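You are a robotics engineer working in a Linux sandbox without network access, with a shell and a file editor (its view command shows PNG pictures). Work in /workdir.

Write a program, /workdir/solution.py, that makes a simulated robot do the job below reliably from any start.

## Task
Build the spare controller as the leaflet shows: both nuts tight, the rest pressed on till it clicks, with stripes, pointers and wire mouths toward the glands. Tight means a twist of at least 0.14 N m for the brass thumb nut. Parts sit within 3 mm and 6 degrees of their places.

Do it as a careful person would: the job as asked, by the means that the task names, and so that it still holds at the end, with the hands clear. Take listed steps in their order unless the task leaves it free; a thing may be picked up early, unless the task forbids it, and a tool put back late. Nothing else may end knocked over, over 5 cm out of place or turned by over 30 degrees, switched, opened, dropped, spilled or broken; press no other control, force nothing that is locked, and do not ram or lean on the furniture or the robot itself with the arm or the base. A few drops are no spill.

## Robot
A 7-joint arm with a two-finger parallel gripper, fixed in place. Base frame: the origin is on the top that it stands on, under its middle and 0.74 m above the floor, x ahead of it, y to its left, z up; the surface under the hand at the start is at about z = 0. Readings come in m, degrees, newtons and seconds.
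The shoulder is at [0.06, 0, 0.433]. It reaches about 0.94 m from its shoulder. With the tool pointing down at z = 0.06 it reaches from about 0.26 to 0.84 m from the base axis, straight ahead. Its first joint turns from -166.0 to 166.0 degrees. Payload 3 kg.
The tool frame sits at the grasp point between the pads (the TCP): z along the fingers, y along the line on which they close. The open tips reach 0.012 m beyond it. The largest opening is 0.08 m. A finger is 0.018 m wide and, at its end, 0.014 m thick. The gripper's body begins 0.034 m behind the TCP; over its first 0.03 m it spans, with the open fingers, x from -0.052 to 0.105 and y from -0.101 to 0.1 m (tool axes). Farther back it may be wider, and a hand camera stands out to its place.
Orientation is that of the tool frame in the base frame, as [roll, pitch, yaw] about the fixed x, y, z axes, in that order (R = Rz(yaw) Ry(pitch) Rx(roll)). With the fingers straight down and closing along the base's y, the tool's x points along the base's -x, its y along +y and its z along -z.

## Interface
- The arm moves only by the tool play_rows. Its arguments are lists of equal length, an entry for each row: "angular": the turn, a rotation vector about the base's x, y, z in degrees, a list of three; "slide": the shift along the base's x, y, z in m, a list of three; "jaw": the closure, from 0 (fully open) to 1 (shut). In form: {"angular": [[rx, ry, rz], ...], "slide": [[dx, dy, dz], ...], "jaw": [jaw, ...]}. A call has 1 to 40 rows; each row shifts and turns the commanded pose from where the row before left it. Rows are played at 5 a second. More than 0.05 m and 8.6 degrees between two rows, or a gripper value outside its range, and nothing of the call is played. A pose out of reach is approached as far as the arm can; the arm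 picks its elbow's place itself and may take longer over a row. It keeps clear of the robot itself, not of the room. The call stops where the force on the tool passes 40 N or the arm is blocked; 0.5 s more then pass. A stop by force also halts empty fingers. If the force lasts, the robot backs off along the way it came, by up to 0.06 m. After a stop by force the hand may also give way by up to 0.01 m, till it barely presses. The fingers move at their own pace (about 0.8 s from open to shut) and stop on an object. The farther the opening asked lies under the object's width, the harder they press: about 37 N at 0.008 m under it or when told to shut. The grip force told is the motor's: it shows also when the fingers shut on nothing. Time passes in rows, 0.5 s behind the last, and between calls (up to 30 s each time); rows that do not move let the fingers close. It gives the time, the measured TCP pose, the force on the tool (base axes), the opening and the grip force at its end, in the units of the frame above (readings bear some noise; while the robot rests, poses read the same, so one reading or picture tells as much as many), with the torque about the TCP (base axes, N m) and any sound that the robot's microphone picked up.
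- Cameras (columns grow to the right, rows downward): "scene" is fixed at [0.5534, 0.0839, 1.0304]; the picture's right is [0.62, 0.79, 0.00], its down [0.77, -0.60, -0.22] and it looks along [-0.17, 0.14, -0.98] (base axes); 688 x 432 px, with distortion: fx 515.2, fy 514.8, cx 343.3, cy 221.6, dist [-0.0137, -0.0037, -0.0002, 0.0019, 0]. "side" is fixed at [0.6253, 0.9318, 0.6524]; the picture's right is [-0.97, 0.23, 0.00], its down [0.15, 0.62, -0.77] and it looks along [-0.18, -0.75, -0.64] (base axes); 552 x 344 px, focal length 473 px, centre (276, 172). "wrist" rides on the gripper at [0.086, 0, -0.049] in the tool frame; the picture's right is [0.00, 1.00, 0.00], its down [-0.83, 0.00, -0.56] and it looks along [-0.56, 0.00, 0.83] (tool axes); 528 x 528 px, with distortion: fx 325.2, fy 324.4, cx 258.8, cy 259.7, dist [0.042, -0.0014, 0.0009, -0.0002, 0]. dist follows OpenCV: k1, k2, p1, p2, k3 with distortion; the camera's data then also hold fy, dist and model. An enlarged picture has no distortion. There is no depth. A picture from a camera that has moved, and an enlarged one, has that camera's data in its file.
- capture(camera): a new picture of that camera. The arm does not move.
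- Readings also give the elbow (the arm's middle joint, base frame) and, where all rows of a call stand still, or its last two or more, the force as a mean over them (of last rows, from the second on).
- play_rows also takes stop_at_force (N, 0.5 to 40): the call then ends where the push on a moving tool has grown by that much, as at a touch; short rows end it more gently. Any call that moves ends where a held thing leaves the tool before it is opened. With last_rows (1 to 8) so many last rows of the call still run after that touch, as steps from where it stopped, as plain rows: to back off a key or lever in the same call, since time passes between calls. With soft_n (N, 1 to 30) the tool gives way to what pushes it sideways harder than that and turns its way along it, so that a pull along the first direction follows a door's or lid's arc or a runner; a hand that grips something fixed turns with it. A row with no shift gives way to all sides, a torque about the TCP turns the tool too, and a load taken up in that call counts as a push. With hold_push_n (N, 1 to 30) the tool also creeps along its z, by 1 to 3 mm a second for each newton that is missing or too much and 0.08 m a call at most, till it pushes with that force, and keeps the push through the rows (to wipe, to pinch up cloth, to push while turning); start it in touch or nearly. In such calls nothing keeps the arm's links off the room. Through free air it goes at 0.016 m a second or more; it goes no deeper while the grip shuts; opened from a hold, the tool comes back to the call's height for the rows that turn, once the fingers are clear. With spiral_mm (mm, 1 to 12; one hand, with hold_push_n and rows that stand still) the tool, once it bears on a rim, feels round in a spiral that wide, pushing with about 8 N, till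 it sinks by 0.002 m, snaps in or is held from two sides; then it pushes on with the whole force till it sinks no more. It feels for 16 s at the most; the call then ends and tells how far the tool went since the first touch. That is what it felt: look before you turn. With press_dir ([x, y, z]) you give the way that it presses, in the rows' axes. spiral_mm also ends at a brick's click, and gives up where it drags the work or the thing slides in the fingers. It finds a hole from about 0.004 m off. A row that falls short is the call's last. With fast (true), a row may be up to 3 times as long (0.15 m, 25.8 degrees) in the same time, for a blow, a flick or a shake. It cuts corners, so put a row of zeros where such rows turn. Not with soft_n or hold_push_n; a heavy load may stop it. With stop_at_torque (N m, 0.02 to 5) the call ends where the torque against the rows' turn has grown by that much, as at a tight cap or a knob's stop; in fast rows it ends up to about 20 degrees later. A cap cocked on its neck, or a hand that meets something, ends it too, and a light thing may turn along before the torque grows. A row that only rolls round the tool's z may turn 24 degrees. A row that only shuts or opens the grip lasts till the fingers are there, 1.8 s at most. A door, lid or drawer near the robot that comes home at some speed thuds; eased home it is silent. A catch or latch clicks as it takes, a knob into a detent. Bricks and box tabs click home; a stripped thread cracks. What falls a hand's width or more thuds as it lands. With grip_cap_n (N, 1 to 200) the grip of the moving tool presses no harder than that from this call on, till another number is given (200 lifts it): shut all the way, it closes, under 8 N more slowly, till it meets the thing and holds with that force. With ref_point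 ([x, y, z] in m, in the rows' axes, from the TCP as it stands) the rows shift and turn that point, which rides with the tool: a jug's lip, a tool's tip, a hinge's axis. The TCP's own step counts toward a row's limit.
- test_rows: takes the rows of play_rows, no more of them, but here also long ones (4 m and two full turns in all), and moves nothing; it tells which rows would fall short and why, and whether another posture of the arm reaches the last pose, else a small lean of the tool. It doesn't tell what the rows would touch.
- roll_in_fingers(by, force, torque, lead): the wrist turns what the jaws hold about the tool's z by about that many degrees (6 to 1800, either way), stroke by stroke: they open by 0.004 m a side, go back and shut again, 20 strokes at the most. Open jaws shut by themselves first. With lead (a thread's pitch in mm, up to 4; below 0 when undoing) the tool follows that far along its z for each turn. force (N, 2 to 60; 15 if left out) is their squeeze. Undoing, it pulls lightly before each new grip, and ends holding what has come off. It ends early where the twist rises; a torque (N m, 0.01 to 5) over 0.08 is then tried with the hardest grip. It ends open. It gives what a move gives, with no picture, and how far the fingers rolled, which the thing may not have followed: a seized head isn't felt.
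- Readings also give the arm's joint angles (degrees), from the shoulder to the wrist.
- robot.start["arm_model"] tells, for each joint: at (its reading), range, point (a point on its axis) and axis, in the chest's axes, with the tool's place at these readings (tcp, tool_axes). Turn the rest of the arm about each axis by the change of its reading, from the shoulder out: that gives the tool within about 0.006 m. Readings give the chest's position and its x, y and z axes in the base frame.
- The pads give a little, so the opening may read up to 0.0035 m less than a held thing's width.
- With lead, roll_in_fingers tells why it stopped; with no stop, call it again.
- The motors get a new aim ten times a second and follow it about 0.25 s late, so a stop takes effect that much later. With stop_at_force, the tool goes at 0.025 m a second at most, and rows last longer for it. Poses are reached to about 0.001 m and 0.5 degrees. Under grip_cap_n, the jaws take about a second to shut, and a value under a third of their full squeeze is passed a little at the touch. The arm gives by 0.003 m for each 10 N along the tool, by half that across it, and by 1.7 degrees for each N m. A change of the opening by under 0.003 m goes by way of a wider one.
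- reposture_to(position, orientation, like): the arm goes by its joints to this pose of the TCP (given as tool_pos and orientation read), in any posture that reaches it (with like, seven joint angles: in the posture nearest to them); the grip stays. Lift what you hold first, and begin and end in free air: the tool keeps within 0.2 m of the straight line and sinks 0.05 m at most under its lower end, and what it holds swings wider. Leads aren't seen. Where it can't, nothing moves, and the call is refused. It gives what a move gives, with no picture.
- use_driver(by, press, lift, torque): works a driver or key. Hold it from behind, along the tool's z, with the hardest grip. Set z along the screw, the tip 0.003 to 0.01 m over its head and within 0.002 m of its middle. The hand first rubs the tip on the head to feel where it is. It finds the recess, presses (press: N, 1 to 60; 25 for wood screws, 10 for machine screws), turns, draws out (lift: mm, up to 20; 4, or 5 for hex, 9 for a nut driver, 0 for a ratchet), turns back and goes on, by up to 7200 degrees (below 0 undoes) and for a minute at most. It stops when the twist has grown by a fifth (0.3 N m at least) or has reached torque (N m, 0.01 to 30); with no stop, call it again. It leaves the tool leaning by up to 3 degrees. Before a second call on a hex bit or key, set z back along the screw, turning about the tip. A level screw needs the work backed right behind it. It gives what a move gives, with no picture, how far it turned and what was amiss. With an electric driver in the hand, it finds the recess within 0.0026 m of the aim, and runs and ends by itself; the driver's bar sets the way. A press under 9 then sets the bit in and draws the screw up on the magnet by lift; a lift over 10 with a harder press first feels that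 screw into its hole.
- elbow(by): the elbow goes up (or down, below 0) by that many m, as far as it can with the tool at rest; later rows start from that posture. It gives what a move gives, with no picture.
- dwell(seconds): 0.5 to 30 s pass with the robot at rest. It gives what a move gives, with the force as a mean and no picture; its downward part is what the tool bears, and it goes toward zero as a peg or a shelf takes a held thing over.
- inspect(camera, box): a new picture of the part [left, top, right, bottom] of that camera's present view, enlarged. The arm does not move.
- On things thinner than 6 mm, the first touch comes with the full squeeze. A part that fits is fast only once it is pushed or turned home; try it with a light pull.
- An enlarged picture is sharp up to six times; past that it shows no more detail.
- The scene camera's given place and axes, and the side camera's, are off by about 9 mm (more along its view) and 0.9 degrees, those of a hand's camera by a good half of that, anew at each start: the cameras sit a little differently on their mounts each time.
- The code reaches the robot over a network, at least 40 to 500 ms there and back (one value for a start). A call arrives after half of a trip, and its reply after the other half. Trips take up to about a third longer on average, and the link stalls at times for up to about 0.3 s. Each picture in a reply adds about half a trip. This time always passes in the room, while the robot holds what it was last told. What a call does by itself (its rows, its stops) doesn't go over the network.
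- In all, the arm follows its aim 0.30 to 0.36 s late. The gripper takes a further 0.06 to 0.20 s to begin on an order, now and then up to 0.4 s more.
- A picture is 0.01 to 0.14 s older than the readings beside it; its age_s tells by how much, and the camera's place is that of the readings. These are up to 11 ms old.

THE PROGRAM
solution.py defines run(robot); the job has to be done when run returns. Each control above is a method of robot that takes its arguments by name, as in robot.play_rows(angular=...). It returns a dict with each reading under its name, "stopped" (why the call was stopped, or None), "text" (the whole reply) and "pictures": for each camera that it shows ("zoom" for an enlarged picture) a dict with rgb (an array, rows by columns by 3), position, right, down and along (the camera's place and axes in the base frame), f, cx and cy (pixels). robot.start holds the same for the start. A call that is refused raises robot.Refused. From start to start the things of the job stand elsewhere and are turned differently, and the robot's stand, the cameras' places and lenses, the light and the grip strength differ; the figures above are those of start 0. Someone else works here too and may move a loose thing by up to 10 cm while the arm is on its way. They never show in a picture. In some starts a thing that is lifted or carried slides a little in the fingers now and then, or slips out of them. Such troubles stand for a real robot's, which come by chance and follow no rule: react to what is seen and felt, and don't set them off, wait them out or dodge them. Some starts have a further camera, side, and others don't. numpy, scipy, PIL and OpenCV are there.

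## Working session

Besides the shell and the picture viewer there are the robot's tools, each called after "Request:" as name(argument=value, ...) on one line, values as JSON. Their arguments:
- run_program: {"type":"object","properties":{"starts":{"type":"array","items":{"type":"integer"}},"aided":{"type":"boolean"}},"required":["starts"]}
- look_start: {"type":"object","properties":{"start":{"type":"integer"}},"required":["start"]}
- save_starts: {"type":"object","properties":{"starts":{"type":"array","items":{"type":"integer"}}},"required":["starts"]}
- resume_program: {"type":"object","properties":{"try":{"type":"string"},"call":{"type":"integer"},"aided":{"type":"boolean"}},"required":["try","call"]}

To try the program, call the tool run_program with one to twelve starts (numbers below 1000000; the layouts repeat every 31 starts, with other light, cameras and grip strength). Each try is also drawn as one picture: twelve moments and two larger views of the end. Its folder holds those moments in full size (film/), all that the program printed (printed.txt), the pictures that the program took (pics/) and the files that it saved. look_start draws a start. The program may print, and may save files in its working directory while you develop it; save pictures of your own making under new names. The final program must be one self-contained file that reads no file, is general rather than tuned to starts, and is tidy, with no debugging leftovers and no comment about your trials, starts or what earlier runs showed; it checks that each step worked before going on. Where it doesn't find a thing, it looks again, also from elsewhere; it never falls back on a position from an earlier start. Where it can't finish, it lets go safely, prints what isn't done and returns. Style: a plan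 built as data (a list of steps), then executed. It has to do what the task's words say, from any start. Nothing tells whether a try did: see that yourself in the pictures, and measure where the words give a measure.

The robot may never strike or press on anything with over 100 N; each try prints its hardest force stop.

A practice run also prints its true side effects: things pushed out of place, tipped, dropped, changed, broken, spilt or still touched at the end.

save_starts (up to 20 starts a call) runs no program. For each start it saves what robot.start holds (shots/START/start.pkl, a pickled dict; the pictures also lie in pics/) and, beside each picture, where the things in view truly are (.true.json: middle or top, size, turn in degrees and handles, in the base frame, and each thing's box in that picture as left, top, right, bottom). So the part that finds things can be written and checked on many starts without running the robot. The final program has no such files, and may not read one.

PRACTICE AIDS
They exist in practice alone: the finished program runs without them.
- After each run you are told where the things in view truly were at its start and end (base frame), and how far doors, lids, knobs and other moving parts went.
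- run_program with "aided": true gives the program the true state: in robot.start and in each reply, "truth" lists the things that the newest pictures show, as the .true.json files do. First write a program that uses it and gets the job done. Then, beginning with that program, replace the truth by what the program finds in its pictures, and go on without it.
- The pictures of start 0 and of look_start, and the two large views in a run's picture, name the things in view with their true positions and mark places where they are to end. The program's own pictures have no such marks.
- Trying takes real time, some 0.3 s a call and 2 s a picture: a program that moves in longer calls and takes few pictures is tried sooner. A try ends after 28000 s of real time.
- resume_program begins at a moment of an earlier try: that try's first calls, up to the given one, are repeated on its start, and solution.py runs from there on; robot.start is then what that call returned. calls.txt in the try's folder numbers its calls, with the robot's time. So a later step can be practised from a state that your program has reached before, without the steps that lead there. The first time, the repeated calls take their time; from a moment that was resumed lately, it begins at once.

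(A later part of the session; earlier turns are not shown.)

Request:
run_program(starts=[100,101,102,103,104,105,106], aided=true)

```text
start 100: the program ran to its end; ended at 1713 s after 615 calls; force stops 0; side effects: none; picture: runs/030_start100/film.png
truly, at the start (base frame, m): circuit board middle [0.127, 0.349, 0.013], turned -26.0 degrees; capacitor middle [0.37, 0.333, 0.011], turned 47.0 degrees; capacitor middle [0.713, 0.383, 0.011], turned 66.0 degrees; relay middle [0.474, 0.196, 0.02], turned -100.0 degrees; blade fuse middle [0.378, 0.268, 0.022], turned 70.0 degrees; two-way terminal plug middle [0.511, 0.068, 0.012], turned 51.0 degrees; three-way terminal plug middle [0.651, 0.054, 0.012], turned 82.0 degrees; four-way terminal plug middle [0.765, 0.139, 0.012], turned -31.0 degrees; control knob middle [0.463, 0.125, 0.009], turned 34.0 degrees; control knob middle [0.253, 0.298, 0.009], turned 158.0 degrees; brass thumb nut middle [0.289, 0.094, 0.01], turned 32.0 degrees; brass thumb nut middle [0.591, 0.136, 0.01], turned -78.0 degrees; long parts holder middle [0.72, 0.215, 0.007], turned 0.0 degrees; short parts holder middle [0.657, 0.315, 0.007], turned -18.0 degrees; leaflet middle [0.46, 0.489, 0.133], turned 0.0 degrees
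truly, at the end (base frame, m): circuit board middle [0.46, 0.235, 0.029], turned 0.0 degrees; capacitor middle [0.456, 0.268, 0.04], turned 0.0 degrees; capacitor middle [0.424, 0.268, 0.04], turned 0.0 degrees; relay middle [0.407, 0.233, 0.036], turned 0.0 degrees; blade fuse middle [0.498, 0.235, 0.033], turned 0.0 degrees; two-way terminal plug middle [0.409, 0.199, 0.031], turned -1.0 degrees; three-way terminal plug middle [0.448, 0.199, 0.031], turned -1.0 degrees; four-way terminal plug middle [0.492, 0.199, 0.031], turned 0.0 degrees; control knob middle [0.494, 0.269, 0.035], turned 0.0 degrees; control knob middle [0.526, 0.269, 0.035], turned -3.0 degrees; brass thumb nut middle [0.388, 0.271, 0.027], turned 63.0 degrees; brass thumb nut middle [0.532, 0.221, 0.027], turned -101.0 degrees; leaflet middle [0.46, 0.489, 0.133], turned 0.0 degrees
[118 340] stock lacking [] 468 MB
[436 1241] relay: the relay has slipped out of the fingers
[609 1681] seated capacitor 3 False [-0.5  0.3 -0.1 -0.1  0.3  0.1] 0.47 0.29 err [-0.5 -0.1 -0.7] yaw -0 tilt 0/0 click
[615 1713] The controller is built.
[615 1713] end 149 pictures 1783 s real 167 s cpu 468 MB

start 101: the program ran to its end; ended at 1615 s after 672 calls; force stops 0; side effects: none; picture: runs/030_start101/film.png
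truly, at the start (base frame, m): circuit board middle [0.295, 0.177, 0.013], turned -140.0 degrees; capacitor middle [0.45, -0.104, 0.019], turned 83.0 degrees; capacitor middle [0.351, -0.158, 0.011], turned -98.0 degrees; relay middle [0.839, -0.263, 0.009], turned -170.0 degrees; blade fuse middle [0.445, -0.201, 0.004], turned -179.0 degrees; two-way terminal plug middle [0.588, -0.401, 0.012], turned 175.0 degrees; three-way terminal plug middle [0.375, -0.2, 0.012], turned -69.0 degrees; four-way terminal plug middle [0.567, -0.335, 0.012], turned 149.0 degrees; control knob middle [0.585, -0.06, 0.009], turned 84.0 degrees; control knob middle [0.398, -0.161, 0.009], turned 31.0 degrees; brass thumb nut middle [0.495, -0.238, 0.01], turned -133.0 degrees; brass thumb nut middle [0.542, 0.047, 0.01], turned 44.0 degrees; leaflet middle [0.646, 0.127, 0.133], turned -45.0 degrees; short parts holder middle [0.672, -0.177, 0.007], turned -45.0 degrees
truly, at the end (base frame, m): circuit board middle [0.456, -0.053, 0.029], turned -45.0 degrees; capacitor middle [0.454, -0.004, 0.04], turned -45.0 degrees; capacitor middle [0.477, -0.027, 0.04], turned -45.0 degrees; relay middle [0.418, -0.018, 0.035], turned 135.0 degrees; blade fuse middle [0.483, -0.08, 0.033], turned -45.0 degrees; two-way terminal plug middle [0.396, -0.044, 0.031], turned -45.0 degrees; three-way terminal plug middle [0.422, -0.07, 0.031], turned -45.0 degrees; four-way terminal plug middle [0.454, -0.101, 0.031], turned -45.0 degrees; control knob middle [0.527, -0.076, 0.036], turned -46.0 degrees; control knob middle [0.504, -0.053, 0.035], turned -45.0 degrees; brass thumb nut middle [0.497, -0.114, 0.027], turned -130.0 degrees; brass thumb nut middle [0.431, 0.023, 0.027], turned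 1.0 degrees; leaflet middle [0.646, 0.127, 0.133], turned -45.0 degrees; long parts holder middle [0.626, -0.251, 0.007], turned -45.0 degrees; short parts holder middle [0.674, -0.178, 0.007], turned -39.0 degrees
[112 266] stock lacking [] 468 MB
[353 868] enter capacitor False [-0.3  0.4  5.6 -0.4 -0.2 -2.3]
[362 898] enter capacitor False [-0.9 -0.4  6.  -0.3 -0.  -1. ]
[551 1329] three-way plug: the 3-way plug wasn't caught by the fingers
[655 1560] seated knob 2 True [-0.2  0.3  2.4  0.3  0.7 -4.2] 0.49 1.91 err [0.4 0.4 1.2] yaw -3 tilt 1/0 
[667 1592] seated capacitor 3 False [ 0.3 -0.3 -0.  -0.   0.1 -0.5] 0.42 0.2 err [ 0.3 -0.5 -0.9] yaw -0 tilt 0/0 
[672 1615] The controller is built.
[672 1615] end 166 pictures 1827 s real 186 s cpu 468 MB

start 102: the program ran to its end; ended at 1854 s after 718 calls; force stops 0; side effects: none; picture: runs/030_start102/film.png
truly, at the start (base frame, m): circuit board middle [0.2, 0.291, 0.013], turned -123.0 degrees; capacitor middle [0.433, 0.119, 0.011], turned -175.0 degrees; capacitor middle [0.613, 0.177, 0.011], turned 172.0 degrees; relay middle [0.617, 0.381, 0.016], turned 73.0 degrees; blade fuse middle [0.535, 0.165, 0.004], turned 20.0 degrees; two-way terminal plug middle [0.506, 0.187, 0.007], turned 14.0 degrees; three-way terminal plug middle [0.435, 0.398, 0.012], turned -1.0 degrees; four-way terminal plug middle [0.73, 0.129, 0.012], turned -85.0 degrees; control knob middle [0.332, 0.185, 0.009], turned 168.0 degrees; control knob middle [0.285, 0.096, 0.009], turned -13.0 degrees; brass thumb nut middle [0.383, 0.096, 0.01], turned 127.0 degrees; brass thumb nut middle [0.515, 0.039, 0.01], turned 131.0 degrees; long parts holder middle [0.67, 0.265, 0.007], turned 0.0 degrees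; short parts holder middle [0.676, 0.348, 0.007], turned 1.0 degrees
truly, at the end (base frame, m): circuit board middle [0.411, 0.285, 0.029], turned 0.0 degrees; capacitor middle [0.406, 0.318, 0.04], turned 0.0 degrees; capacitor middle [0.375, 0.318, 0.04], turned 0.0 degrees; relay middle [0.359, 0.283, 0.035], turned -180.0 degrees; blade fuse middle [0.448, 0.285, 0.033], turned 0.0 degrees; two-way terminal plug middle [0.361, 0.249, 0.032], turned 1.0 degrees; three-way terminal plug middle [0.399, 0.249, 0.031], turned 0.0 degrees; four-way terminal plug middle [0.443, 0.249, 0.031], turned 0.0 degrees; control knob middle [0.477, 0.319, 0.035], turned 0.0 degrees; control knob middle [0.445, 0.319, 0.035], turned -1.0 degrees; brass thumb nut middle [0.338, 0.321, 0.027], turned 123.0 degrees; brass thumb nut middle [0.482, 0.271, 0.027], turned 109.0 degrees; leaflet middle [0.44, 0.54, 0.133], turned -2.0 degrees; long parts holder middle [0.67, 0.265, 0.007], turned 0.0 degrees
[113 294] stock lacking [] 468 MB
[718 1854] The controller is built.
[718 1854] end 173 pictures 1971 s real 194 s cpu 491 MB

start 103: the program ran to its end; ended at 1765 s after 707 calls; force stops 0; side effects: none; picture: runs/030_start103/film.png
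truly, at the start (base frame, m): circuit board middle [0.777, 0.379, 0.013], turned -116.0 degrees; capacitor middle [0.3, 0.132, 0.011], turned -85.0 degrees; capacitor middle [0.306, -0.188, 0.011], turned -125.0 degrees; relay middle [0.399, 0.057, 0.009], turned -24.0 degrees; blade fuse middle [0.483, 0.367, 0.004], turned -153.0 degrees; two-way terminal plug middle [0.242, -0.063, 0.012], turned 19.0 degrees; three-way terminal plug middle [0.317, -0.124, 0.012], turned 10.0 degrees; four-way terminal plug middle [0.321, 0.067, 0.012], turned -41.0 degrees; control knob middle [0.816, 0.235, 0.009], turned -159.0 degrees; control knob middle [0.524, 0.231, 0.009], turned 73.0 degrees; brass thumb nut middle [0.711, 0.132, 0.01], turned 141.0 degrees; brass thumb nut middle [0.379, 0.127, 0.01], turned 106.0 degrees
truly, at the end (base frame, m): circuit board middle [0.619, 0.145, 0.029], turned -135.0 degrees; capacitor middle [0.668, 0.147, 0.041], turned -135.0 degrees; capacitor middle [0.645, 0.124, 0.041], turned -135.0 degrees; relay middle [0.654, 0.183, 0.035], turned -135.0 degrees; blade fuse middle [0.592, 0.118, 0.033], turned 45.0 degrees; two-way terminal plug middle [0.629, 0.206, 0.031], turned -135.0 degrees; three-way terminal plug middle [0.602, 0.179, 0.031], turned -135.0 degrees; four-way terminal plug middle [0.571, 0.148, 0.031], turned -135.0 degrees; control knob middle [0.619, 0.097, 0.035], turned -135.0 degrees; control knob middle [0.597, 0.074, 0.035], turned -135.0 degrees; brass thumb nut middle [0.695, 0.17, 0.027], turned 105.0 degrees; brass thumb nut middle [0.558, 0.104, 0.027], turned 80.0 degrees; long parts holder middle [0.421, -0.025, 0.007], turned -135.0 degrees; short parts holder middle [0.495, -0.071, 0.007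], turned -135.0 degrees
[115 294] stock lacking [] 468 MB
[707 1765] The controller is built.
[707 1765] end 167 pictures 1820 s real 187 s cpu 468 MB

start 104: the program ran to its end; ended at 2504 s after 1106 calls; force stops 0; side effects: none; picture: runs/030_start104/film.png
truly, at the start (base frame, m): circuit board middle [0.067, 0.293, 0.013], turned 30.0 degrees; capacitor middle [0.203, 0.402, 0.011], turned -178.0 degrees; capacitor middle [0.654, 0.51, 0.011], turned -170.0 degrees; relay middle [0.688, 0.458, 0.009], turned -139.0 degrees; blade fuse middle [0.556, 0.337, 0.008], turned 95.0 degrees; two-way terminal plug middle [0.252, 0.311, 0.02], turned 160.0 degrees; three-way terminal plug middle [0.264, 0.351, 0.02], turned 179.0 degrees; four-way terminal plug middle [0.583, 0.454, 0.012], turned -162.0 degrees; control knob middle [0.336, 0.221, 0.009], turned -176.0 degrees; control knob middle [0.019, 0.474, 0.009], turned 117.0 degrees; brass thumb nut middle [-0.003, 0.518, 0.01], turned -177.0 degrees; brass thumb nut middle [0.475, 0.073, 0.01], turned 67.0 degrees; long parts holder middle [0.606, 0.306, 0.007], turned 3.0 degrees; short parts holder middle [0.55, 0.4, 0.007], turned 0.0 degrees
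truly, at the end (base frame, m): circuit board middle [0.31, 0.336, 0.029], turned 0.0 degrees; capacitor middle [0.306, 0.369, 0.041], turned 0.0 degrees; capacitor middle [0.274, 0.369, 0.04], turned 0.0 degrees; relay middle [0.258, 0.333, 0.035], turned -180.0 degrees; blade fuse middle [0.348, 0.336, 0.033], turned 0.0 degrees; two-way terminal plug middle [0.26, 0.3, 0.032], turned 1.0 degrees; three-way terminal plug middle [0.298, 0.299, 0.032], turned 0.0 degrees; four-way terminal plug middle [0.342, 0.299, 0.031], turned 0.0 degrees; control knob middle [0.344, 0.37, 0.035], turned 1.0 degrees; control knob middle [0.376, 0.37, 0.035], turned 1.0 degrees; brass thumb nut middle [0.238, 0.371, 0.027], turned 146.0 degrees; brass thumb nut middle [0.382, 0.321, 0.027], turned 92.0 degrees; leaflet middle [0.315, 0.584, 0.133], turned -2.0 degrees; short parts holder middle [0.554, 0.398, 0.007], turned 0.0 degrees; long parts holder middle [0.606, 0.306, 0.007], turned 3.0 degrees
[24 52] REFUSED reposture_to it found no way there; nothing moved
[120 289] stock lacking [] 468 MB
[153 361] board onto the studs: the 3-way plug has slipped out of the fingers
[365 882] enter capacitor False [-3.2  3.6  3.7 -1.1  0.5 -4.5]
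[428 1024] both capacitors: the capacitor has slipped out of the fingers
[560 1316] seated relay 2 True [ 0.2  0.5  1.2 -5.1  0.3  0.5] 0.57 1.65 err [ 0.5  0.5 -0.3] yaw 1 tilt 5/5 click
[564 1323] seated relay 4 True [ 0.2  0.5  1.  -5.1  0.1  0. ] 0.57 1.63 err [ 0.5  0.4 -0.5] yaw 0 tilt 5/5 click
[918 2078] three-way plug: no way was found to get the 3-way plug into its place
[1097 2474] seated capacitor 3 False [-0.1  0.2  0.4 -0.1 -0.8 -0.3] 0.45 0.29 err [-0.2  0.3 -0.5] yaw -0 tilt 1/1 click
[1101 2481] seated capacitor 3 False [ 0.2  0.2  1.2 -0.1 -0.1 -0.3] 0.43 0.26 err [ 0.4  0.4 -0.6] yaw -0 tilt 0/0 click
[1106 2504] The controller is built.
[1106 2504] end 258 pictures 2681 s real 305 s cpu 468 MB

start 105: the program ran to its end; ended at 1850 s after 780 calls; force stops 0; side effects: none; picture: runs/030_start105/film.png
truly, at the start (base frame, m): circuit board middle [0.107, 0.323, 0.013], turned -161.0 degrees; capacitor middle [0.335, 0.109, 0.011], turned 155.0 degrees; capacitor middle [0.44, 0.385, 0.029], turned 145.0 degrees; relay middle [0.459, 0.208, 0.009], turned -171.0 degrees; blade fuse middle [0.376, 0.323, 0.012], turned -150.0 degrees; two-way terminal plug middle [0.406, 0.217, 0.012], turned 84.0 degrees; three-way terminal plug middle [0.799, 0.269, 0.012], turned 21.0 degrees; four-way terminal plug middle [0.436, 0.281, 0.02], turned 0.0 degrees; control knob middle [0.297, 0.44, 0.009], turned 26.0 degrees; control knob middle [0.125, 0.438, 0.009], turned -127.0 degrees; brass thumb nut middle [0.488, 0.286, 0.01], turned -81.0 degrees; brass thumb nut middle [0.231, 0.396, 0.01], turned -124.0 degrees; leaflet middle [0.234, 0.588, 0.133], turned -3.0 degrees
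truly, at the end (base frame, m): circuit board middle [0.361, 0.335, 0.029], turned -1.0 degrees; capacitor middle [0.357, 0.368, 0.04], turned -1.0 degrees; capacitor middle [0.325, 0.368, 0.04], turned -1.0 degrees; relay middle [0.309, 0.333, 0.035], turned 179.0 degrees; blade fuse middle [0.399, 0.334, 0.033], turned -1.0 degrees; two-way terminal plug middle [0.31, 0.299, 0.031], turned -1.0 degrees; three-way terminal plug middle [0.349, 0.299, 0.031], turned -1.0 degrees; four-way terminal plug middle [0.392, 0.299, 0.031], turned 0.0 degrees; control knob middle [0.427, 0.368, 0.035], turned -3.0 degrees; control knob middle [0.395, 0.368, 0.035], turned 1.0 degrees; brass thumb nut middle [0.432, 0.321, 0.027], turned -99.0 degrees; brass thumb nut middle [0.288, 0.371, 0.027], turned 164.0 degrees; leaflet middle [0.234, 0.588, 0.133], turned -3.0 degrees
[164 375] stock lacking [] 475 MB
[178 409] board onto the studs: the capacitor has slipped out of the fingers
[428 1044] both capacitors: the capacitor has slipped out of the fingers
[522 1262] REFUSED reposture_to it found no way there; nothing moved
[526 1279] enter relay False [-1.1 -6.2  1.7  0.9 -0.3 -0.1]
[530 1283] REFUSED reposture_to it found no way there; nothing moved
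[533 1290] REFUSED reposture_to it found no way there; nothing moved
[592 1432] two-way plug: the 2-way plug wasn't caught by the fingers
[621 1489] two-way plug: the 2-way plug has slipped out of the fingers
[780 1850] The controller is built.
[780 1850] end 200 pictures 2057 s real 208 s cpu 540 MB

start 106: the program ran to its end; ended at 2802 s after 1183 calls; force stops 0; side effects: none; picture: runs/030_start106/film.png
truly, at the start (base frame, m): circuit board middle [0.702, 0.42, 0.013], turned 5.0 degrees; capacitor middle [0.632, 0.157, 0.02], turned 134.0 degrees; capacitor middle [0.368, 0.272, 0.011], turned 94.0 degrees; relay middle [0.578, 0.056, 0.009], turned -131.0 degrees; blade fuse middle [0.554, 0.038, 0.004], turned -39.0 degrees; two-way terminal plug middle [0.255, 0.141, 0.012], turned 102.0 degrees; three-way terminal plug middle [0.355, 0.18, 0.012], turned 31.0 degrees; four-way terminal plug middle [0.466, -0.125, 0.012], turned -139.0 degrees; control knob middle [0.428, 0.32, 0.009], turned 105.0 degrees; control knob middle [0.861, 0.177, 0.009], turned 179.0 degrees; brass thumb nut middle [0.653, 0.113, 0.01], turned 82.0 degrees; brass thumb nut middle [0.569, -0.01, 0.01], turned 27.0 degrees
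truly, at the end (base frame, m): circuit board middle [0.547, 0.145, 0.029], turned -135.0 degrees; capacitor middle [0.596, 0.147, 0.041], turned -135.0 degrees; capacitor middle [0.574, 0.125, 0.04], turned -135.0 degrees; relay middle [0.583, 0.184, 0.036], turned 45.0 degrees; blade fuse middle [0.521, 0.119, 0.034], turned 45.0 degrees; two-way terminal plug middle [0.557, 0.206, 0.031], turned -135.0 degrees; three-way terminal plug middle [0.313, 0.396, 0.007], turned -30.0 degrees; four-way terminal plug middle [0.466, -0.125, 0.012], turned -139.0 degrees; control knob middle [0.428, 0.32, 0.009], turned 105.0 degrees; control knob middle [0.861, 0.177, 0.009], turned 179.0 degrees; brass thumb nut middle [0.624, 0.17, 0.027], turned 40.0 degrees; brass thumb nut middle [0.487, 0.104, 0.027], turned 30.0 degrees; long parts holder middle [0.35, -0.025, 0.007], turned -135.0 degrees
[112 272] stock lacking [] 469 MB
[213 536] seated thumb nut 2 True [ 1.8 -1.  -0.5 -3.5 -3.9 -0. ] 0.38 1.01 err [ 0.1 -0.3 -0.3] yaw 0 tilt 5/0 
[297 777] enter capacitor False [-1.5  1.5  5.9  0.7 -0.4 -1.4]
[307 808] enter capacitor False [ 0.3 -0.7  6.1  0.  -0.1 -0.4]
[316 840] enter capacitor False [ 0.9 -0.3  6.1  0.4 -0.1  1.1]
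[365 966] enter capacitor False [-0.6 -1.1  6.8  0.4 -0.8  3.3]
[373 985] enter capacitor False [ 3.4  0.4  6.1 -0.5  0.5  1.6]
[523 1348] relay: the relay has slipped out of the fingers
[929 2242] three-way plug: no way was found to get the 3-way plug into its place
[1183 2802] TIME LIMIT
[1183 2802] end 266 pictures 2806 s real 299 s cpu 469 MB
```

```bash
cd /workdir; dev/sq 030_start106 "three-way" | head -120
```

```text
>> grasp 3-way plug [343. 134. 7.] 11.4 lean 105 w 24 bite 3.0 spare 6.0 
>> confirm 3-way plug [ 0.1 -0.2 -0. -0. -0. 0.3] 0.47 2.13 err [ 0. -0.1 -0.3] yaw 0 tilt 90/90
>> move table
681 1713 set_down 15 {s2.5} [313.4 379.9 14.3] t15 w22.8 sr 11: F
>> study green [320. 392. 7.] 3-way plug [320. 392. 7.] t90 err [-0.5 -0.1 -0.3] yaw 0 tilt 90/90 like 2.10 sup 0.38
>> grasp 3-way plug [320. 392. 7.] 9.7 lean 105 w 24 bite 3.0 spare 6.0 
>> confirm 3-way plug [-0.1 -0.2 -0. -0. 0. 0.1] 0.45 2.09 err [-0.6 -0.3 -0.3] yaw 0 tilt 90/90
>> move table
703 1756 set_down 15 {s2.5} [328.8 391. 14.2] t15 w23.1 sr 11: F
>> study green [335. 402. 7.] 3-way plug [335. 403. 6.] t90 err [-0.9 0.1 -0.7] yaw 0 tilt 90/90 like 2.11 sup 0.43
>> grasp 3-way plug [335. 403. 6.] 15.1 lean 90 w 24 bite 8.8 spare 6.0 
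>> confirm 3-way plug [-0.3 -0.1 -0. -0. 0. -0. ] 0.44 2.1 err [-1.2 0.1 -0.7] yaw 0 tilt 90/90
>> move table
724 1803 set_down 15 {s2.5} [356.9 399.8 12.3] t0 w23.3 sr 10: F
>> study green [355. 397. 6.] 3-way plug [355. 397. 7.] t90 err [-0.5 -0.2 -0.5] yaw 0 tilt 90/90 like 2.09 sup 0.38
>> grasp 3-way plug [355. 397. 7.] 8.5 lean 105 w 24 bite 4.5 spare 6.0 
>> confirm 3-way plug [-0. 0.2 -0. -0. 0. 0.1] 0.47 2.11 err [-0.6 -0. -0.5] yaw 0 tilt 90/90
>> hold 3-way plug moved [-2.5 -0.1 1.2 -0.1 -0.2 0. ] 0.33 lean 105 err [ 0.1 -0.3 -2.9] yaw 0 tilt 65/65
>> move table
748 1852 set_down 15 {s2.5} [323.7 375.3 14.9] t15 w22.8 sr 13: F
>> study green [330. 387. 5.] 3-way plug [329. 385. 6.] t90 err [-1. -0.5 -0.5] yaw -1 tilt 90/90 like 2.12 sup 0.39
>> grasp 3-way plug [329. 385. 6.] 8.5 lean 105 w 24 bite 4.5 spare 6.0 
>> confirm 3-way plug [-0.2 -0.1 -0. -0. 0. 0.3] 0.44 2.1 err [-1.2 -0.6 -0.5] yaw -0 tilt 90/90
>> move table
769 1895 set_down 15 {s2.5} [319.2 373.1 14.3] t15 w23.2 sr 10: F
>> study green [325. 382. 7.] 3-way plug [324. 383. 6.] t90 err [-0.9 0.2 -0.6] yaw -0 tilt 90/90 like 2.12 sup 0.44
>> grasp 3-way plug [324. 383. 6.] 9.7 lean 105 w 24 bite 3.0 spare 6.0 
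>> confirm 3-way plug [ 0.3 -0.1 -0. -0. 0. 0.1] 0.45 2.12 err [-0.6 0.1 -0.6] yaw -0 tilt 90/90
>> move table
790 1943 set_down 15 {s2.5} [292.9 369.2 15.4] t15 w22.7 sr 12: F
>> study green [300. 382. 7.] 3-way plug [300. 382. 7.] t90 err [-1.1 -0.8 -0.4] yaw 1 tilt 90/90 like 2.12 sup 0.43
>> grasp 3-way plug [300. 382. 7.] 15.0 lean 90 w 24 bite 7.5 spare 6.0 
>> confirm 3-way plug [ 0.1 -0.3 -0. -0. 0. 0.1] 0.43 2.07 err [-1. -1.1 -0.4] yaw 1 tilt 90/90
>> move table
811 1990 set_down 15 {s2.5} [318.4 383.6 12.6] t0 w23.2 sr 10: F
>> study green [314. 377. 6.] 3-way plug [314. 377. 7.] t90 err [-0.9 -0.7 -0.3] yaw 0 tilt 90/90 like 2.09 sup 0.39
>> grasp 3-way plug [314. 377. 7.] 15.0 lean 90 w 24 bite 7.5 spare 6.0 
>> confirm 3-way plug [ 0. -0.5 -0. -0. 0. -0.1] 0.43 2.08 err [-0.9 -1.2 -0.3] yaw 0 tilt 90/90
>> move table
832 2036 set_down 15 {s2.5} [310.2 384.7 12.6] t0 w23.1 sr 10: F
>> study green [306. 377. 6.] 3-way plug [306. 377. 7.] t90 err [-0.6 -0.9 0.1] yaw 0 tilt 90/90 like 2.09 sup 0.37
>> grasp 3-way plug [306. 377. 7.] 7.8 lean 105 w 24 bite 5.9 spare 6.0 
>> confirm 3-way plug [-0.2 -0.3 -0. -0. 0. 0.2] 0.43 2.09 err [-0.8 -1.2 0.1] yaw 1 tilt 90/90
>> move table
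854 2080 set_down 15 {s2.5} [305.2 362.7 14.6] t15 w23.0 sr 11: F
>> study green [311. 372. 7.] 3-way plug [311. 373. 7.] t90 err [-0.4 -0.1 -0.2] yaw 0 tilt 90/90 like 2.09 sup 0.39
>> grasp 3-way plug [311. 373. 7.] 10.7 lean 105 w 24 bite 3.0 spare 6.0 
>> confirm 3-way plug [-0.2 -0.3 -0. -0. 0. -0.2] 0.44 2.08 err [-0.7 -0.4 -0.2] yaw -0 tilt 90/90
>> move table
876 2129 set_down 15 {s2.5} [298.4 386.1 15.3] t15 w23.1 sr 11: F
>> study green [305. 398. 7.] 3-way plug [305. 398. 6.] t90 err [-1.1 -0.4 -0.6] yaw 0 tilt 90/90 like 2.13 sup 0.44
>> grasp 3-way plug [305. 398. 6.] 15.1 lean -90 w 24 bite 7.5 spare 6.0 
>> confirm 3-way plug [ 0.4 0.2 -0. 0. -0. -0.2] 0.53 2.13 err [-0.7 -0.2 -0.6] yaw 0 tilt 90/90
>> move table
898 2179 set_down 15 {s2.5} [323.8 409.2 12.7] t0 w23.2 sr 11: F
>> study green [319. 402. 6.] 3-way plug [319. 402. 7.] t90 err [-0.1 0.1 -0.4] yaw -0 tilt 90/90 like 2.10 sup 0.4
>> grasp 3-way plug [319. 402. 7.] 15.0 lean 90 w 24 bite 8.8 spare 6.0 
>> confirm 3-way plug [-0. -0.3 -0. -0. 0. 0.5] 0.43 2.06 err [-0.1 -0.3 -0.4] yaw 0 tilt 90/90
>> move table
919 2224 set_down 15 {s2.5} [333.9 408.5 12.6] t0 w23.0 sr 11: F
>> study green [331. 403. 6.] 3-way plug [330. 403. 7.] t90 err [-0.7 0.2 -0.3] yaw 1 tilt 90/90 like 2.08 sup 0.38
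>> three-way plug: no way was found to get the 3-way plug into its place
>> grasp 3-way plug [330. 403. 7.] 9.7 lean 105 w 24 bite 3.0 spare 6.0 
>> confirm 3-way plug [-0.1 -0.3 -0. -0. 0. -0.2] 0.45 2.11 err [-0.8 -0.1 -0.3] yaw 1 tilt 90/90
>> move table
947 2287 set_down 15 {s2.5} [313.4 395.9 14.4] t15 w22.9 sr 11: F
>> study green [320. 407. 7.] 3-way plug [320. 407. 7.] t90 err [-0.3 -0.4 -0.4] yaw 0 tilt 90/90 like 2.15 sup 0.45
>> grasp 3-way plug [320. 407. 7.] 8.4 lean 105 w 24 bite 4.5 spare 6.0 
>> confirm 3-way plug [ 0.2 -0.2 -0. -0. 0. -0. ] 0.45 2.1 err [-0.1 -0.5 -0.4] yaw 0 tilt 90/90
>> hold 3-way plug moved [-0.5 -0.1 0.3 -0.1 2.6 -0. ] 0.41 lean 102 err [-0.6 -0.6 -0.7] yaw -0 tilt 62/65
>> move table
971 2342 set_down 15 {s2.5} [299.1 361.9 14.2] t12 w22.8 sr 11: F
>> study green [305. 372. 7.] 3-way plug [304. 372. 6.] t90 err [-1.1 -0.2 -0.6] yaw 0 tilt 90/90 like 2.12 sup 0.4
>> grasp 3-way plug [304. 372. 6.] 9.7 lean 105 w 24 bite 3.0 spare 6.0 
>> confirm 3-way plug [ 0.1 -0.2 -0. -0. 0. 0.3] 0.46 2.12 err [-1. -0.4 -0.6] yaw 0 tilt 90/90
>> hold 3-way plug moved [-0.8 -0.3 0.2 -0.1 2.4 -0. ] 0.4 lean 103 err [-0.2 -0.3 -1.2] yaw 1 tilt 63/65
>> move table
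996 2399 set_down 15 {s2.5} [296.6 368.7 14.7] t12 w22.9 sr 11: F
>> study green [305. 382. 7.] 3-way plug [304. 382. 6.] t90 err [-1.5 -0.6 -0.6] yaw 0 tilt 90/90 like 2.13 sup 0.45
>> grasp 3-way plug [304. 382. 6.] 9.7 lean 105 w 24 bite 3.0 spare 6.0 
>> confirm 3-way plug [ 0.1 0.1 -0. -0. 0. 0.1] 0.45 2.1 err [-1.3 -0.5 -0.6] yaw 0 tilt 90/90
>> move table
1018 2447 set_down 15 {s2.5} [278.1 359.5 14.2] t15 w23.1 sr 10: F
>> study green [285. 372. 6.] 3-way plug [285. 372. 7.] t90 err [-1. -0.5 -0.4] yaw 1 tilt 90/90 like 2.07 sup 0.37
>> grasp 3-way plug [285. 372. 7.] 8.4 lean 105 w 24 bite 4.5 spare 6.0 
>> confirm 3-way plug [-0.1 -0.2 -0. -0. 0. 0. ] 0.44 2.1 err [-1.1 -0.7 -0.4] yaw 1 tilt 90/90
>> move table
1040 2493 set_down 15 {s2.5} [324.5 382.8 14.3] t15 w23.0 sr 10: F
>> study green [330. 392. 7.] 3-way plug [330. 393. 6.] t90 err [-0.3 -0.2 -0.6] yaw 0 tilt 90/90 like 2.12 sup 0.41
>> grasp 3-way plug [330. 393. 6.] 9.7 lean 105 w 24 bite 3.0 spare 6.0 
>> confirm 3-way plug [-0. -0.2 -0. -0. 0. 0.2] 0.45 2.12 err [-0.3 -0.3 -0.6] yaw 1 tilt 90/90
>> move table
1062 2538 set_down 15 {s2.5} [313.5 390.9 14.6] t15 w23.1 sr 11: F
>> study green [320. 403. 7.] 3-way plug [320. 403. 7.] t90 err [-0.4 -0.4 -0.3] yaw 0 tilt 90/90 like 2.13 sup 0.46
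>> grasp 3-way plug [320. 403. 7.] 15.0 lean 90 w 24 bite 7.5 spare 6.0 
>> confirm 3-way plug [-0. -0.5 -0. -0. 0. 0. ] 0.42 2.06 err [-0.4 -0.9 -0.3] yaw 0 tilt 90/90
>> move table
1085 2587 set_down 15 {s2.5} [319.9 409.3 13.1] t0 w22.9 sr 10: F
>> study green [315. 402. 7.] 3-way plug [315. 402. 7.] t90 err [-0.9 -0.7 -0.2] yaw 0 tilt 90/90 like 2.14 sup 0.44
>> grasp 3-way plug [315. 402. 7.] 10.7 lean 105 w 24 bite 3.0 spare 6.0 
>> confirm 3-way plug [-0. -0.3 -0. -0. 0. -0.1] 0.43 2.08 err [-0.9 -1. -0.2] yaw 0 tilt 90/90
>> move table
1108 2638 set_down 15 {s2.5} [318.5 380.2 14.9] t15 w23.2 sr 10: F
>> study green [325. 392. 7.] 3-way plug [325. 393. 7.] t90 err [-0.8 0.2 -0.3] yaw 0 tilt 90/90 like 2.10 sup 0.41
>> grasp 3-way plug [325. 393. 7.] 9.7 lean 105 w 24 bite 3.0 spare 6.0 
>> confirm 3-way plug [-0.2 -0.4 -0. -0. 0. 0.1] 0.43 2.1 err [-0.9 -0.2 -0.3] yaw 0 tilt 90/90
>> move table
1129 2683 set_down 15 {s2.5} [307.7 395.2 14.5] t15 w23.0 sr 10: F
>> study green [315. 407. 7.] 3-way plug [315. 408. 7.] t90 err [-0.5 -0.2 -0.4] yaw -0 tilt 90/90 like 2.13 sup 0.44
>> grasp 3-way plug [315. 408. 7.] 15.0 lean -90 w 24 bite 7.5 spare 6.0 
>> confirm 3-way plug [ 0.3 0.3 -0. 0. -0. -0.3] 0.54 2.13 err [-0.2 0.1 -0.4] yaw -0 tilt 90/90
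>> move table
1151 2732 set_down 15 {s2.5} [319.2 388.8 13.4] t0 w22.8 sr 11: F
>> study green [315. 382. 7.] 3-way plug [315. 381. 7.] t90 err [-0.6 -0.6 -0.4] yaw -0 tilt 90/90 like 2.14 sup 0.44
>> grasp 3-way plug [315. 381. 7.] 8.4 lean 105 w 24 bite 4.5 spare 6.0 
>> confirm 3-way plug [-0.3 0.1 -0. -0. 0. 0.1] 0.46 2.11 err [-0.9 -0.5 -0.4] yaw 0 tilt 90/90
>> move table
1172 2774 set_down 15 {s2.5} [304.9 382.9 14.2] t15 w23.1 sr 11: F
>> study green [310. 392. 6.] 3-way plug [310. 392. 7.] t90 err [-0.9 -0.3 -0.5] yaw 0 tilt 90/90 like 2.08 sup 0.39
>> grasp 3-way plug [310. 392. 7.] 15.0 lean 90 w 24 bite 7.5 spare 6.0 
```

```bash
cd /workdir; dev/sq 030_start106 "both cap" | head -90; echo; dev/sq 030_start101 "both cap" | head -60
```

```text
>> grasp capacitor [371. 272. 11.] 2.1 lean 90 w 22 bite 8.8 spare 6.0 
>> grasp capacitor [343. 387. 10.] 3.0 lean 90 w 22 bite 7.3 spare 6.0 
>> confirm capacitor [0.4 0.4 0. 0. 0. 0.1] 0.47 1.73 err [-0.3 -0.3 -0.3] yaw 0 tilt 90/90
>> hold capacitor moved [ 1.5 -0.3 -0.2 1. -0.3 -0.1] 0.46 lean 90 err [ 0. -0.4 1.2] yaw -0 tilt 45/45
288 739 swivel 1 {g4} [433.8 87.5 41. ] t45 w21.5 
289 745 swivel 27 {s10} [450.2 104.3 56.1] t0 w21.8 
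>> hold capacitor moved [ 2.6 -0.1 2.6 0.1 0.9 1. ] 0.55 lean -1 err [-0.8 -1.1 -0.9] yaw -0 tilt 1/1
>> hold capacitor moved [-0.1 -0. 0.5 0.1 -0.2 -0.3] 0.32 lean -1 err [-0.6 0.4 -0.9] yaw 18 tilt 0/0
296 760 press_in/enter 13 {s4} [575.5 122.9 63.2] t1 w21.1 sr 7: F
297 777 press_in/enter 3 {SPIRAL 10 4} [573.4 124.7 62.1] t1 w21.1 went: [-0.0024, 0.0018, -0.0008]
>> enter capacitor False [-1.5 1.5 5.9 0.7 -0.4 -1.4]
298 779 5 [572.4 123.4 88.8] t1 w21.1 
>> hold capacitor moved [-1. -0. -0.6 0.2 -5.2 0.6] 0.34 lean 4 err [-1.4 0.4 -0.7] yaw 16 tilt 5/5
>> hold capacitor moved [-0. -0. 0. 0.1 -0. -0.3] 0.3 lean 4 err [-1.5 0.5 -0.4] yaw 16 tilt 0/0
306 790 press_in/enter 13 {s4} [598.2 145.6 62.5] t4 w21.1 sr 5: F
307 808 press_in/enter 3 {SPIRAL 10 4} [598. 145. 61.5] t4 w21.1 went: [-0.0001, -0.0005, -0.0008]
>> enter capacitor False [ 0.3 -0.7 6.1 0. -0.1 -0.4]
308 810 5 [596.3 144.7 88.1] t4 w21.1 
>> hold capacitor moved [ 0.9 -0. -0.5 0.1 5. -0.5] 0.31 lean -1 err [-0.8 0.5 -0.2] yaw 16 tilt 5/5
315 823 press_in/enter 13 {s4} [575.3 122.8 62.2] t1 w21.1 sr 6: F
316 840 press_in/enter 3 {SPIRAL 10 4} [575.8 122.9 61.2] t1 w21.1 went: [0.0002, -0.0002, -0.0007]
>> enter capacitor False [ 0.9 -0.3 6.1 0.4 -0.1 1.1]
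317 842 5 [574.9 121.6 87.2] t1 w21.1 
>> move holder
321 856 set_down 15 {s2.5} [ 437.1 -241.4 25.2] t45 w21.1 sr 8: F
>> study black [ 442. -232. 18.] capacitor [ 443. -237. 11.] t90 err [ 0. -0.6 -0.2] yaw -0 tilt 90/90 like 1.80 sup 0.47
>> grasp capacitor [343. 387. 10.] 3.0 lean 90 w 22 bite 7.3 spare 6.0 
>> grasp capacitor [ 443. -237. 11.] 2.1 lean 90 w 22 bite 8.8 spare 6.0 
>> grasp capacitor [ 443. -237. 11.] 2.1 lean 90 w 22 bite 8.8 spare 6.0 
>> confirm capacitor [-0. -0.2 0. 0. -0. -0. ] 0.46 1.06 err [-0. -0.8 -0.2] yaw -0 tilt 90/90
>> hold capacitor moved [ 0.5 -0.3 -0.2 -4.7 -0.5 -0.2] 0.5 lean 91 err [-0.6 -1.3 0.4] yaw -1 tilt 66/65
>> hold capacitor moved [ 0. -0. -0. 0. 0. 0.] 0.51 lean 91 err [-0.4 -1. 0.3] yaw -2 tilt 55/55
355 935 swivel 1 {g4} [436. 90.2 29.7] t36 w21.1 
356 941 swivel 25 {s10} [445.8 101. 41.4] t0 w21.0 
>> hold capacitor moved [ 8.4 0. 3.5 0.1 -13.7 0.3] 0.48 lean 14 err [-0.8 -1.2 -0.2] yaw 10 tilt 14/14
>> hold capacitor moved [-0.1 -0. 0. 0.1 -0. -0.2] 0.44 lean 14 err [ 0.9 0.7 -0.2] yaw 10 tilt 0/0
364 960 press_in/enter 13 {s4} [588.9 148.2 49.2] t14 w20.6 sr 7: F
365 966 press_in/enter 3 {SPIRAL 10 4} [587.5 147.3 48.4] t15 w20.6 went: [-0.0014, -0.0013, -0.0005] | SANK
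>> enter capacitor False [-0.6 -1.1 6.8 0.4 -0.8 3.3]
366 968 6 [588.7 147.3 78.1] t15 w20.6 
>> hold capacitor moved [ 0.2 0.1 -0.1 0.6 3.8 -0.7] 0.42 lean 10 err [1.8 0.3 0.1] yaw 10 tilt 4/4
372 979 press_in/enter 13 {s4} [587.6 148.8 49.4] t10 w20.6 sr 6: F
373 985 press_in/enter 3 {SPIRAL 10 4} [591.3 149. 48.1] t10 w20.6 went: [0.0033, 0.0004, -0.001] | SANK
>> enter capacitor False [ 3.4 0.4 6.1 -0.5 0.5 1.6]
374 986 5 [590.9 148.9 78.5] t10 w20.6 
>> move holder
>> flat short holder 0.43 err [-0.3 -0. 0. ] yaw -0 tilt 0/0
>> move holder
>> hold capacitor moved [-0.1 -0.1 -0.2 -0.3 -2.6 0.6] 0.38 lean 13 err [-1.3 -0.2 -0.5] yaw 7 tilt 3/3
>> move holder
385 1013 enter 13 {s4} [430.9 -72.6 30. ] t12 w20.6 sr 12: F
>> enter capacitor True [-0.2 -0.6 0.2 0.1 -0.4 -0.3]
>> study black [423. -72. 31.] capacitor [424. -72. 31.] t0 err [-0.8 -0.8 -1. ] yaw -0 tilt 0/0 like 1.35 sup 0.5
>> grasp capacitor [343. 387. 10.] 3.0 lean 90 w 22 bite 7.3 spare 6.0 
>> grasp capacitor [424. -72. 31.] 0.0 lean 0 w 22 bite 7.5 spare 6.0 
>> confirm capacitor [ 0.3 -0.2 0. -0. 0. 0.1] 0.53 1.82 err [-0.5 -1. -1. ] yaw 0 tilt 0/0
>> hold capacitor moved [ 1.3 -0.3 -0.1 -0.1 -0.1 -0.7] 0.52 lean 0 err [-1.8 0.9 -0.9] yaw -0 tilt 0/0
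408 1066 press_in/enter 13 {s4} [577.6 123.4 61.1] t0 w20.7 sr 8: F
409 1075 press_in/enter 3 {SPIRAL 10 4} [577.2 123.7 56.2] t1 w20.7 went: [-0.0005, 0.0002, -0.0046] | heard: snap | SANK
>> enter capacitor True [-0.2 0.8 0.9 -0.7 0.4 -0.6]
>> seated capacitor 2 True [ 0.6 0.2 1. -0.7 -0. 0.3] 0.49 0.68 err [-0.6 0.2 0.1] yaw 0 tilt 1/1 click
>> grasp capacitor [343. 387. 10.] 3.0 lean 90 w 22 bite 7.3 spare 6.0 
>> confirm capacitor [-0.2 -0.4 0. 0. -0. 0.1] 0.49 1.81 err [-0.4 -0.1 -0.7] yaw -0 tilt 90/90
>> hold capacitor moved [ 0.3 -0.3 1.8 -4.3 -4.1 -0.2] 0.5 lean 94 err [-0.7 -0.7 0.5] yaw 2 tilt 59/59
430 1119 swivel 1 {g4} [438.9 92.8 32.4] t39 w21.1 
431 1126 swivel 27 {s10} [446.5 99. 46.1] t0 w21.1 
>> hold capacitor moved [ -2.2 -0.6 9.8 -0.4 -28.8 -0.8] 0.18 lean 29 err [ 8.6 7.4 -4.2] yaw 3 tilt 29/20
>> hold capacitor moved [11.9 0.6 -4.1 0. 8.9 1. ] 0.5 lean 20 err [-0.2 -1. -0.3] yaw 0 tilt 20/20
>> move holder
>> flat short holder 0.47 err [-0.7 -0.6 0. ] yaw -0 tilt 0/0
>> move holder
>> hold capacitor moved [ 0.1 0. -0. 0.1 -0. 0. ] 0.42 lean 20 err [-0.9 -1.1 -0.2] yaw 0 tilt 0/1
>> move holder
447 1161 enter 13 {s4} [474.1 -27.3 35.6] t20 w20.9 
>> enter capacitor True [ 0.7 -0.3 0.4 -0.1 -0.3 0.2]
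>> study black [464. -33. 31.] capacitor [465. -33. 31.] t0 err [-0.4 -0.6 -0.8] yaw 0 tilt 0/0 like 1.32 sup 0.52
>> grasp capacitor [465. -33. 31.] 0.0 lean -0 w 22 bite 7.5 spare 6.0 
>> confirm capacitor [-0.1 -0. 0. -0. 0. 0.8] 0.42 1.73 err [-0.5 -0.6 -0.8] yaw 1 tilt 0/0
>> hold capacitor moved [ 0.7 -0.3 -0. 0.1 0.4 -0.5] 0.47 lean -0 err [ 0.8 0.3 -0.8] yaw 1 tilt 0/1
471 1220 press_in/enter 13 {s4} [599.6 147.9 60.9] t0 w20.7 sr 9: F
472 1228 press_in/enter 3 {SPIRAL 10 4} [600.5 147.4 56.6] t0 w20.6 went: [0.0004, -0.0006, -0.0041] | heard: snap | SANK
>> enter capacitor True [ 2. 0.1 1.2 0.3 0. -2.1]
>> seated capacitor 2 True [ 0.3 -0.3 1.2 0. -0.2 0.1] 0.56 1.17 err [-0.4 0.1 -0.7] yaw 0 tilt 0/0 click

>> grasp capacitor [ 356. -159. 11.] 5.5 lean 90 w 22 bite 8.8 spare 6.0 
>> grasp capacitor [ 425. -310. 11.] 2.5 lean 90 w 22 bite 8.8 spare 6.0 
>> confirm capacitor [ 0.2 -0.5 0. 0. 0. 0.2] 0.4 1.32 err [ 1.1 -0.9 0. ] yaw 0 tilt 90/90
>> hold capacitor moved [-0.3 0. -1.1 2.2 -0.3 0.1] 0.5 lean 90 err [-0.3 0.4 1.2] yaw 2 tilt 45/45
281 689 swivel 1 {g4} [368.2 34.1 44. ] t45 w21.2 
282 695 swivel 28 {s10} [385.8 17.1 56.9] t0 w21.2 
>> hold capacitor moved [ 0.9 0. 0.6 -0.4 2.2 -12.8] 0.55 lean -2 err [-0.1 0.9 0.7] yaw -0 tilt 2/2
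>> hold capacitor moved [-0.3 0. 0.2 -0. -0.1 -0.1] 0.49 lean -2 err [-0.3 -0.5 1. ] yaw 0 tilt 0/0
290 711 press_in/enter 13 {s4} [453.4 -5.2 62.3] t2 w21.0 sr 7: F
291 722 press_in/enter 3 {SPIRAL 10 4} [453.4 -5. 56.9] t2 w21.0 went: [0.0001, 0.0002, -0.0053] | heard: snap | SANK
>> enter capacitor True [0.4 0.5 1.2 0.4 0.3 0.1]
>> seated capacitor 2 True [ 0. -0.2 1.1 -0.4 1.9 -0.2] 0.5 0.72 err [-0.2 -0.8 0.2] yaw -0 tilt 2/2 click
>> grasp capacitor [ 356. -159. 11.] 8.5 lean 90 w 22 bite 8.8 spare 6.0 
>> confirm capacitor [ 0.4 -0.5 0. -0. 0. 0.1] 0.49 1.12 err [ 1.4 -1.1 0.4] yaw 0 tilt 90/90
>> hold capacitor moved [-0.6 0. -1.2 -6.8 -0.5 -0.2] 0.52 lean 91 err [0.1 0.5 0.7] yaw 1 tilt 65/65
313 765 swivel 1 {g4} [ 441.8 -170.3 26.2] t26 w21.3 
314 771 swivel 24 {s10} [ 458.8 -154.5 48.9] t0 w21.4 
>> hold capacitor moved [ 5.1 0. 1.5 0.1 -8.3 0. ] 0.45 lean 8 err [-0.2 0. 0.2] yaw 8 tilt 8/8
>> move holder
>> flat short holder 0.49 err [ 0.2 -0.4 0. ] yaw 0 tilt 0/0
>> move holder
>> hold capacitor moved [-0.2 -0. 0.1 0. -0.1 0.1] 0.37 lean 8 err [-0.3 -0.1 0.2] yaw 8 tilt 0/0
>> move holder
329 801 enter 13 {s4} [ 677.8 -175.5 37.1] t8 w21.0 
>> enter capacitor True [ 0.3 -0.1 1. 0. 0. -0.2]
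>> study black [ 673. -178. 32.] capacitor [ 673. -178. 31.] t0 err [ 0.1 -0.1 -0.7] yaw -0 tilt 0/0 like 1.37 sup 0.48
>> grasp capacitor [ 673. -178. 31.] 0.1 lean 0 w 22 bite 7.5 spare 6.0 
>> confirm capacitor [-0. -0.3 0. 0. -0. 0.3] 0.39 1.68 err [ 0.1 -0.4 -0.7] yaw -0 tilt 0/0
>> hold capacitor moved [-0.1 0.1 -0.8 -0.2 0.2 -0.5] 0.48 lean -0 err [-0.5 0.4 0.9] yaw -12 tilt 1/1
352 851 press_in/enter 13 {s4} [476. -24.8 66.2] t0 w20.9 sr 5: F
353 868 press_in/enter 3 {SPIRAL 10 4} [476.1 -24. 63.8] t1 w20.9 went: [-0.0004, 0.0007, -0.0025]
>> enter capacitor False [-0.3 0.4 5.6 -0.4 -0.2 -2.3]
354 870 5 [474.7 -22.6 90.4] t0 w20.9 
>> hold capacitor moved [-0.3 -0. -2.4 0.4 -0.5 -0.1] 0.47 lean 0 err [0.2 0.3 1.1] yaw -15 tilt 1/1
361 880 press_in/enter 13 {s4} [476.4 -24.9 64. ] t0 w20.9 sr 4: F
362 898 press_in/enter 3 {SPIRAL 10 4} [475.4 -24.6 61.8] t0 w20.9 went: [-0.0008, 0.0006, -0.002]
>> enter capacitor False [-0.9 -0.4 6. -0.3 -0. -1. ]
363 900 6 [473.9 -24. 88.6] t0 w20.9 
>> move holder
>> flat short holder 0.48 err [0.6 0.1 0. ] yaw -0 tilt 0/0
>> move holder
>> hold capacitor moved [-0.4 -0. -1.7 0.1 0.1 0.4] 0.36 lean 0 err [-0.2 -0.2 1. ] yaw -16 tilt 0/0
>> move holder
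375 926 enter 13 {s4} [ 673.3 -181.2 49.6] t0 w20.9 sr 7: F
376 932 enter 3 {SPIRAL 10 4} [ 674.3 -181.6 43. ] t0 w20.9 went: [0.0004, -0.0002, -0.0061] | SANK
>> enter capacitor True [ 0.7 -0.4 0.7 0.1 0.1 -1.1]
>> study black [ 673. -178. 32.] capacitor [ 674. -179. 31.] t0 err [ 0.9 -0.6 -0.7] yaw -0 tilt 0/0 like 1.48 sup 0.43
>> grasp capacitor [ 674. -179. 31.] 0.1 lean 0 w 22 bite 7.5 spare 6.0 
>> confirm capacitor [-0.1 -0.4 0. 0. -0. 0.7] 0.46 1.62 err [ 0.9 -0.9 -0.7] yaw 1 tilt 0/0
>> hold capacitor moved [-0.4 0.1 -0.8 -0.1 -0.1 -0.4] 0.49 lean 0 err [-1. 0.1 0.7] yaw 1 tilt 0/0
399 986 press_in/enter 13 {s4} [475.5 -24.9 65.8] t0 w20.7 sr 5: F
400 995 press_in/enter 3 {SPIRAL 10 4} [473.7 -23.7 59.9] t0 w20.7 went: [-0.002, 0.0012, -0.0057] | SANK
>> enter capacitor True [-1.6 1. 2. 0.1 -0.1 -2.1]
401 998 press_in 14 {s24} [475. -24. 55.5] t0 w20.5 heard: snap
>> seated capacitor 2 True [ 0.6 -0.1 0.3 -0.1 -0.5 -0.7] 0.53 0.5 err [ 0.5 -0.3 -0.6] yaw -1 tilt 1/0 click
```

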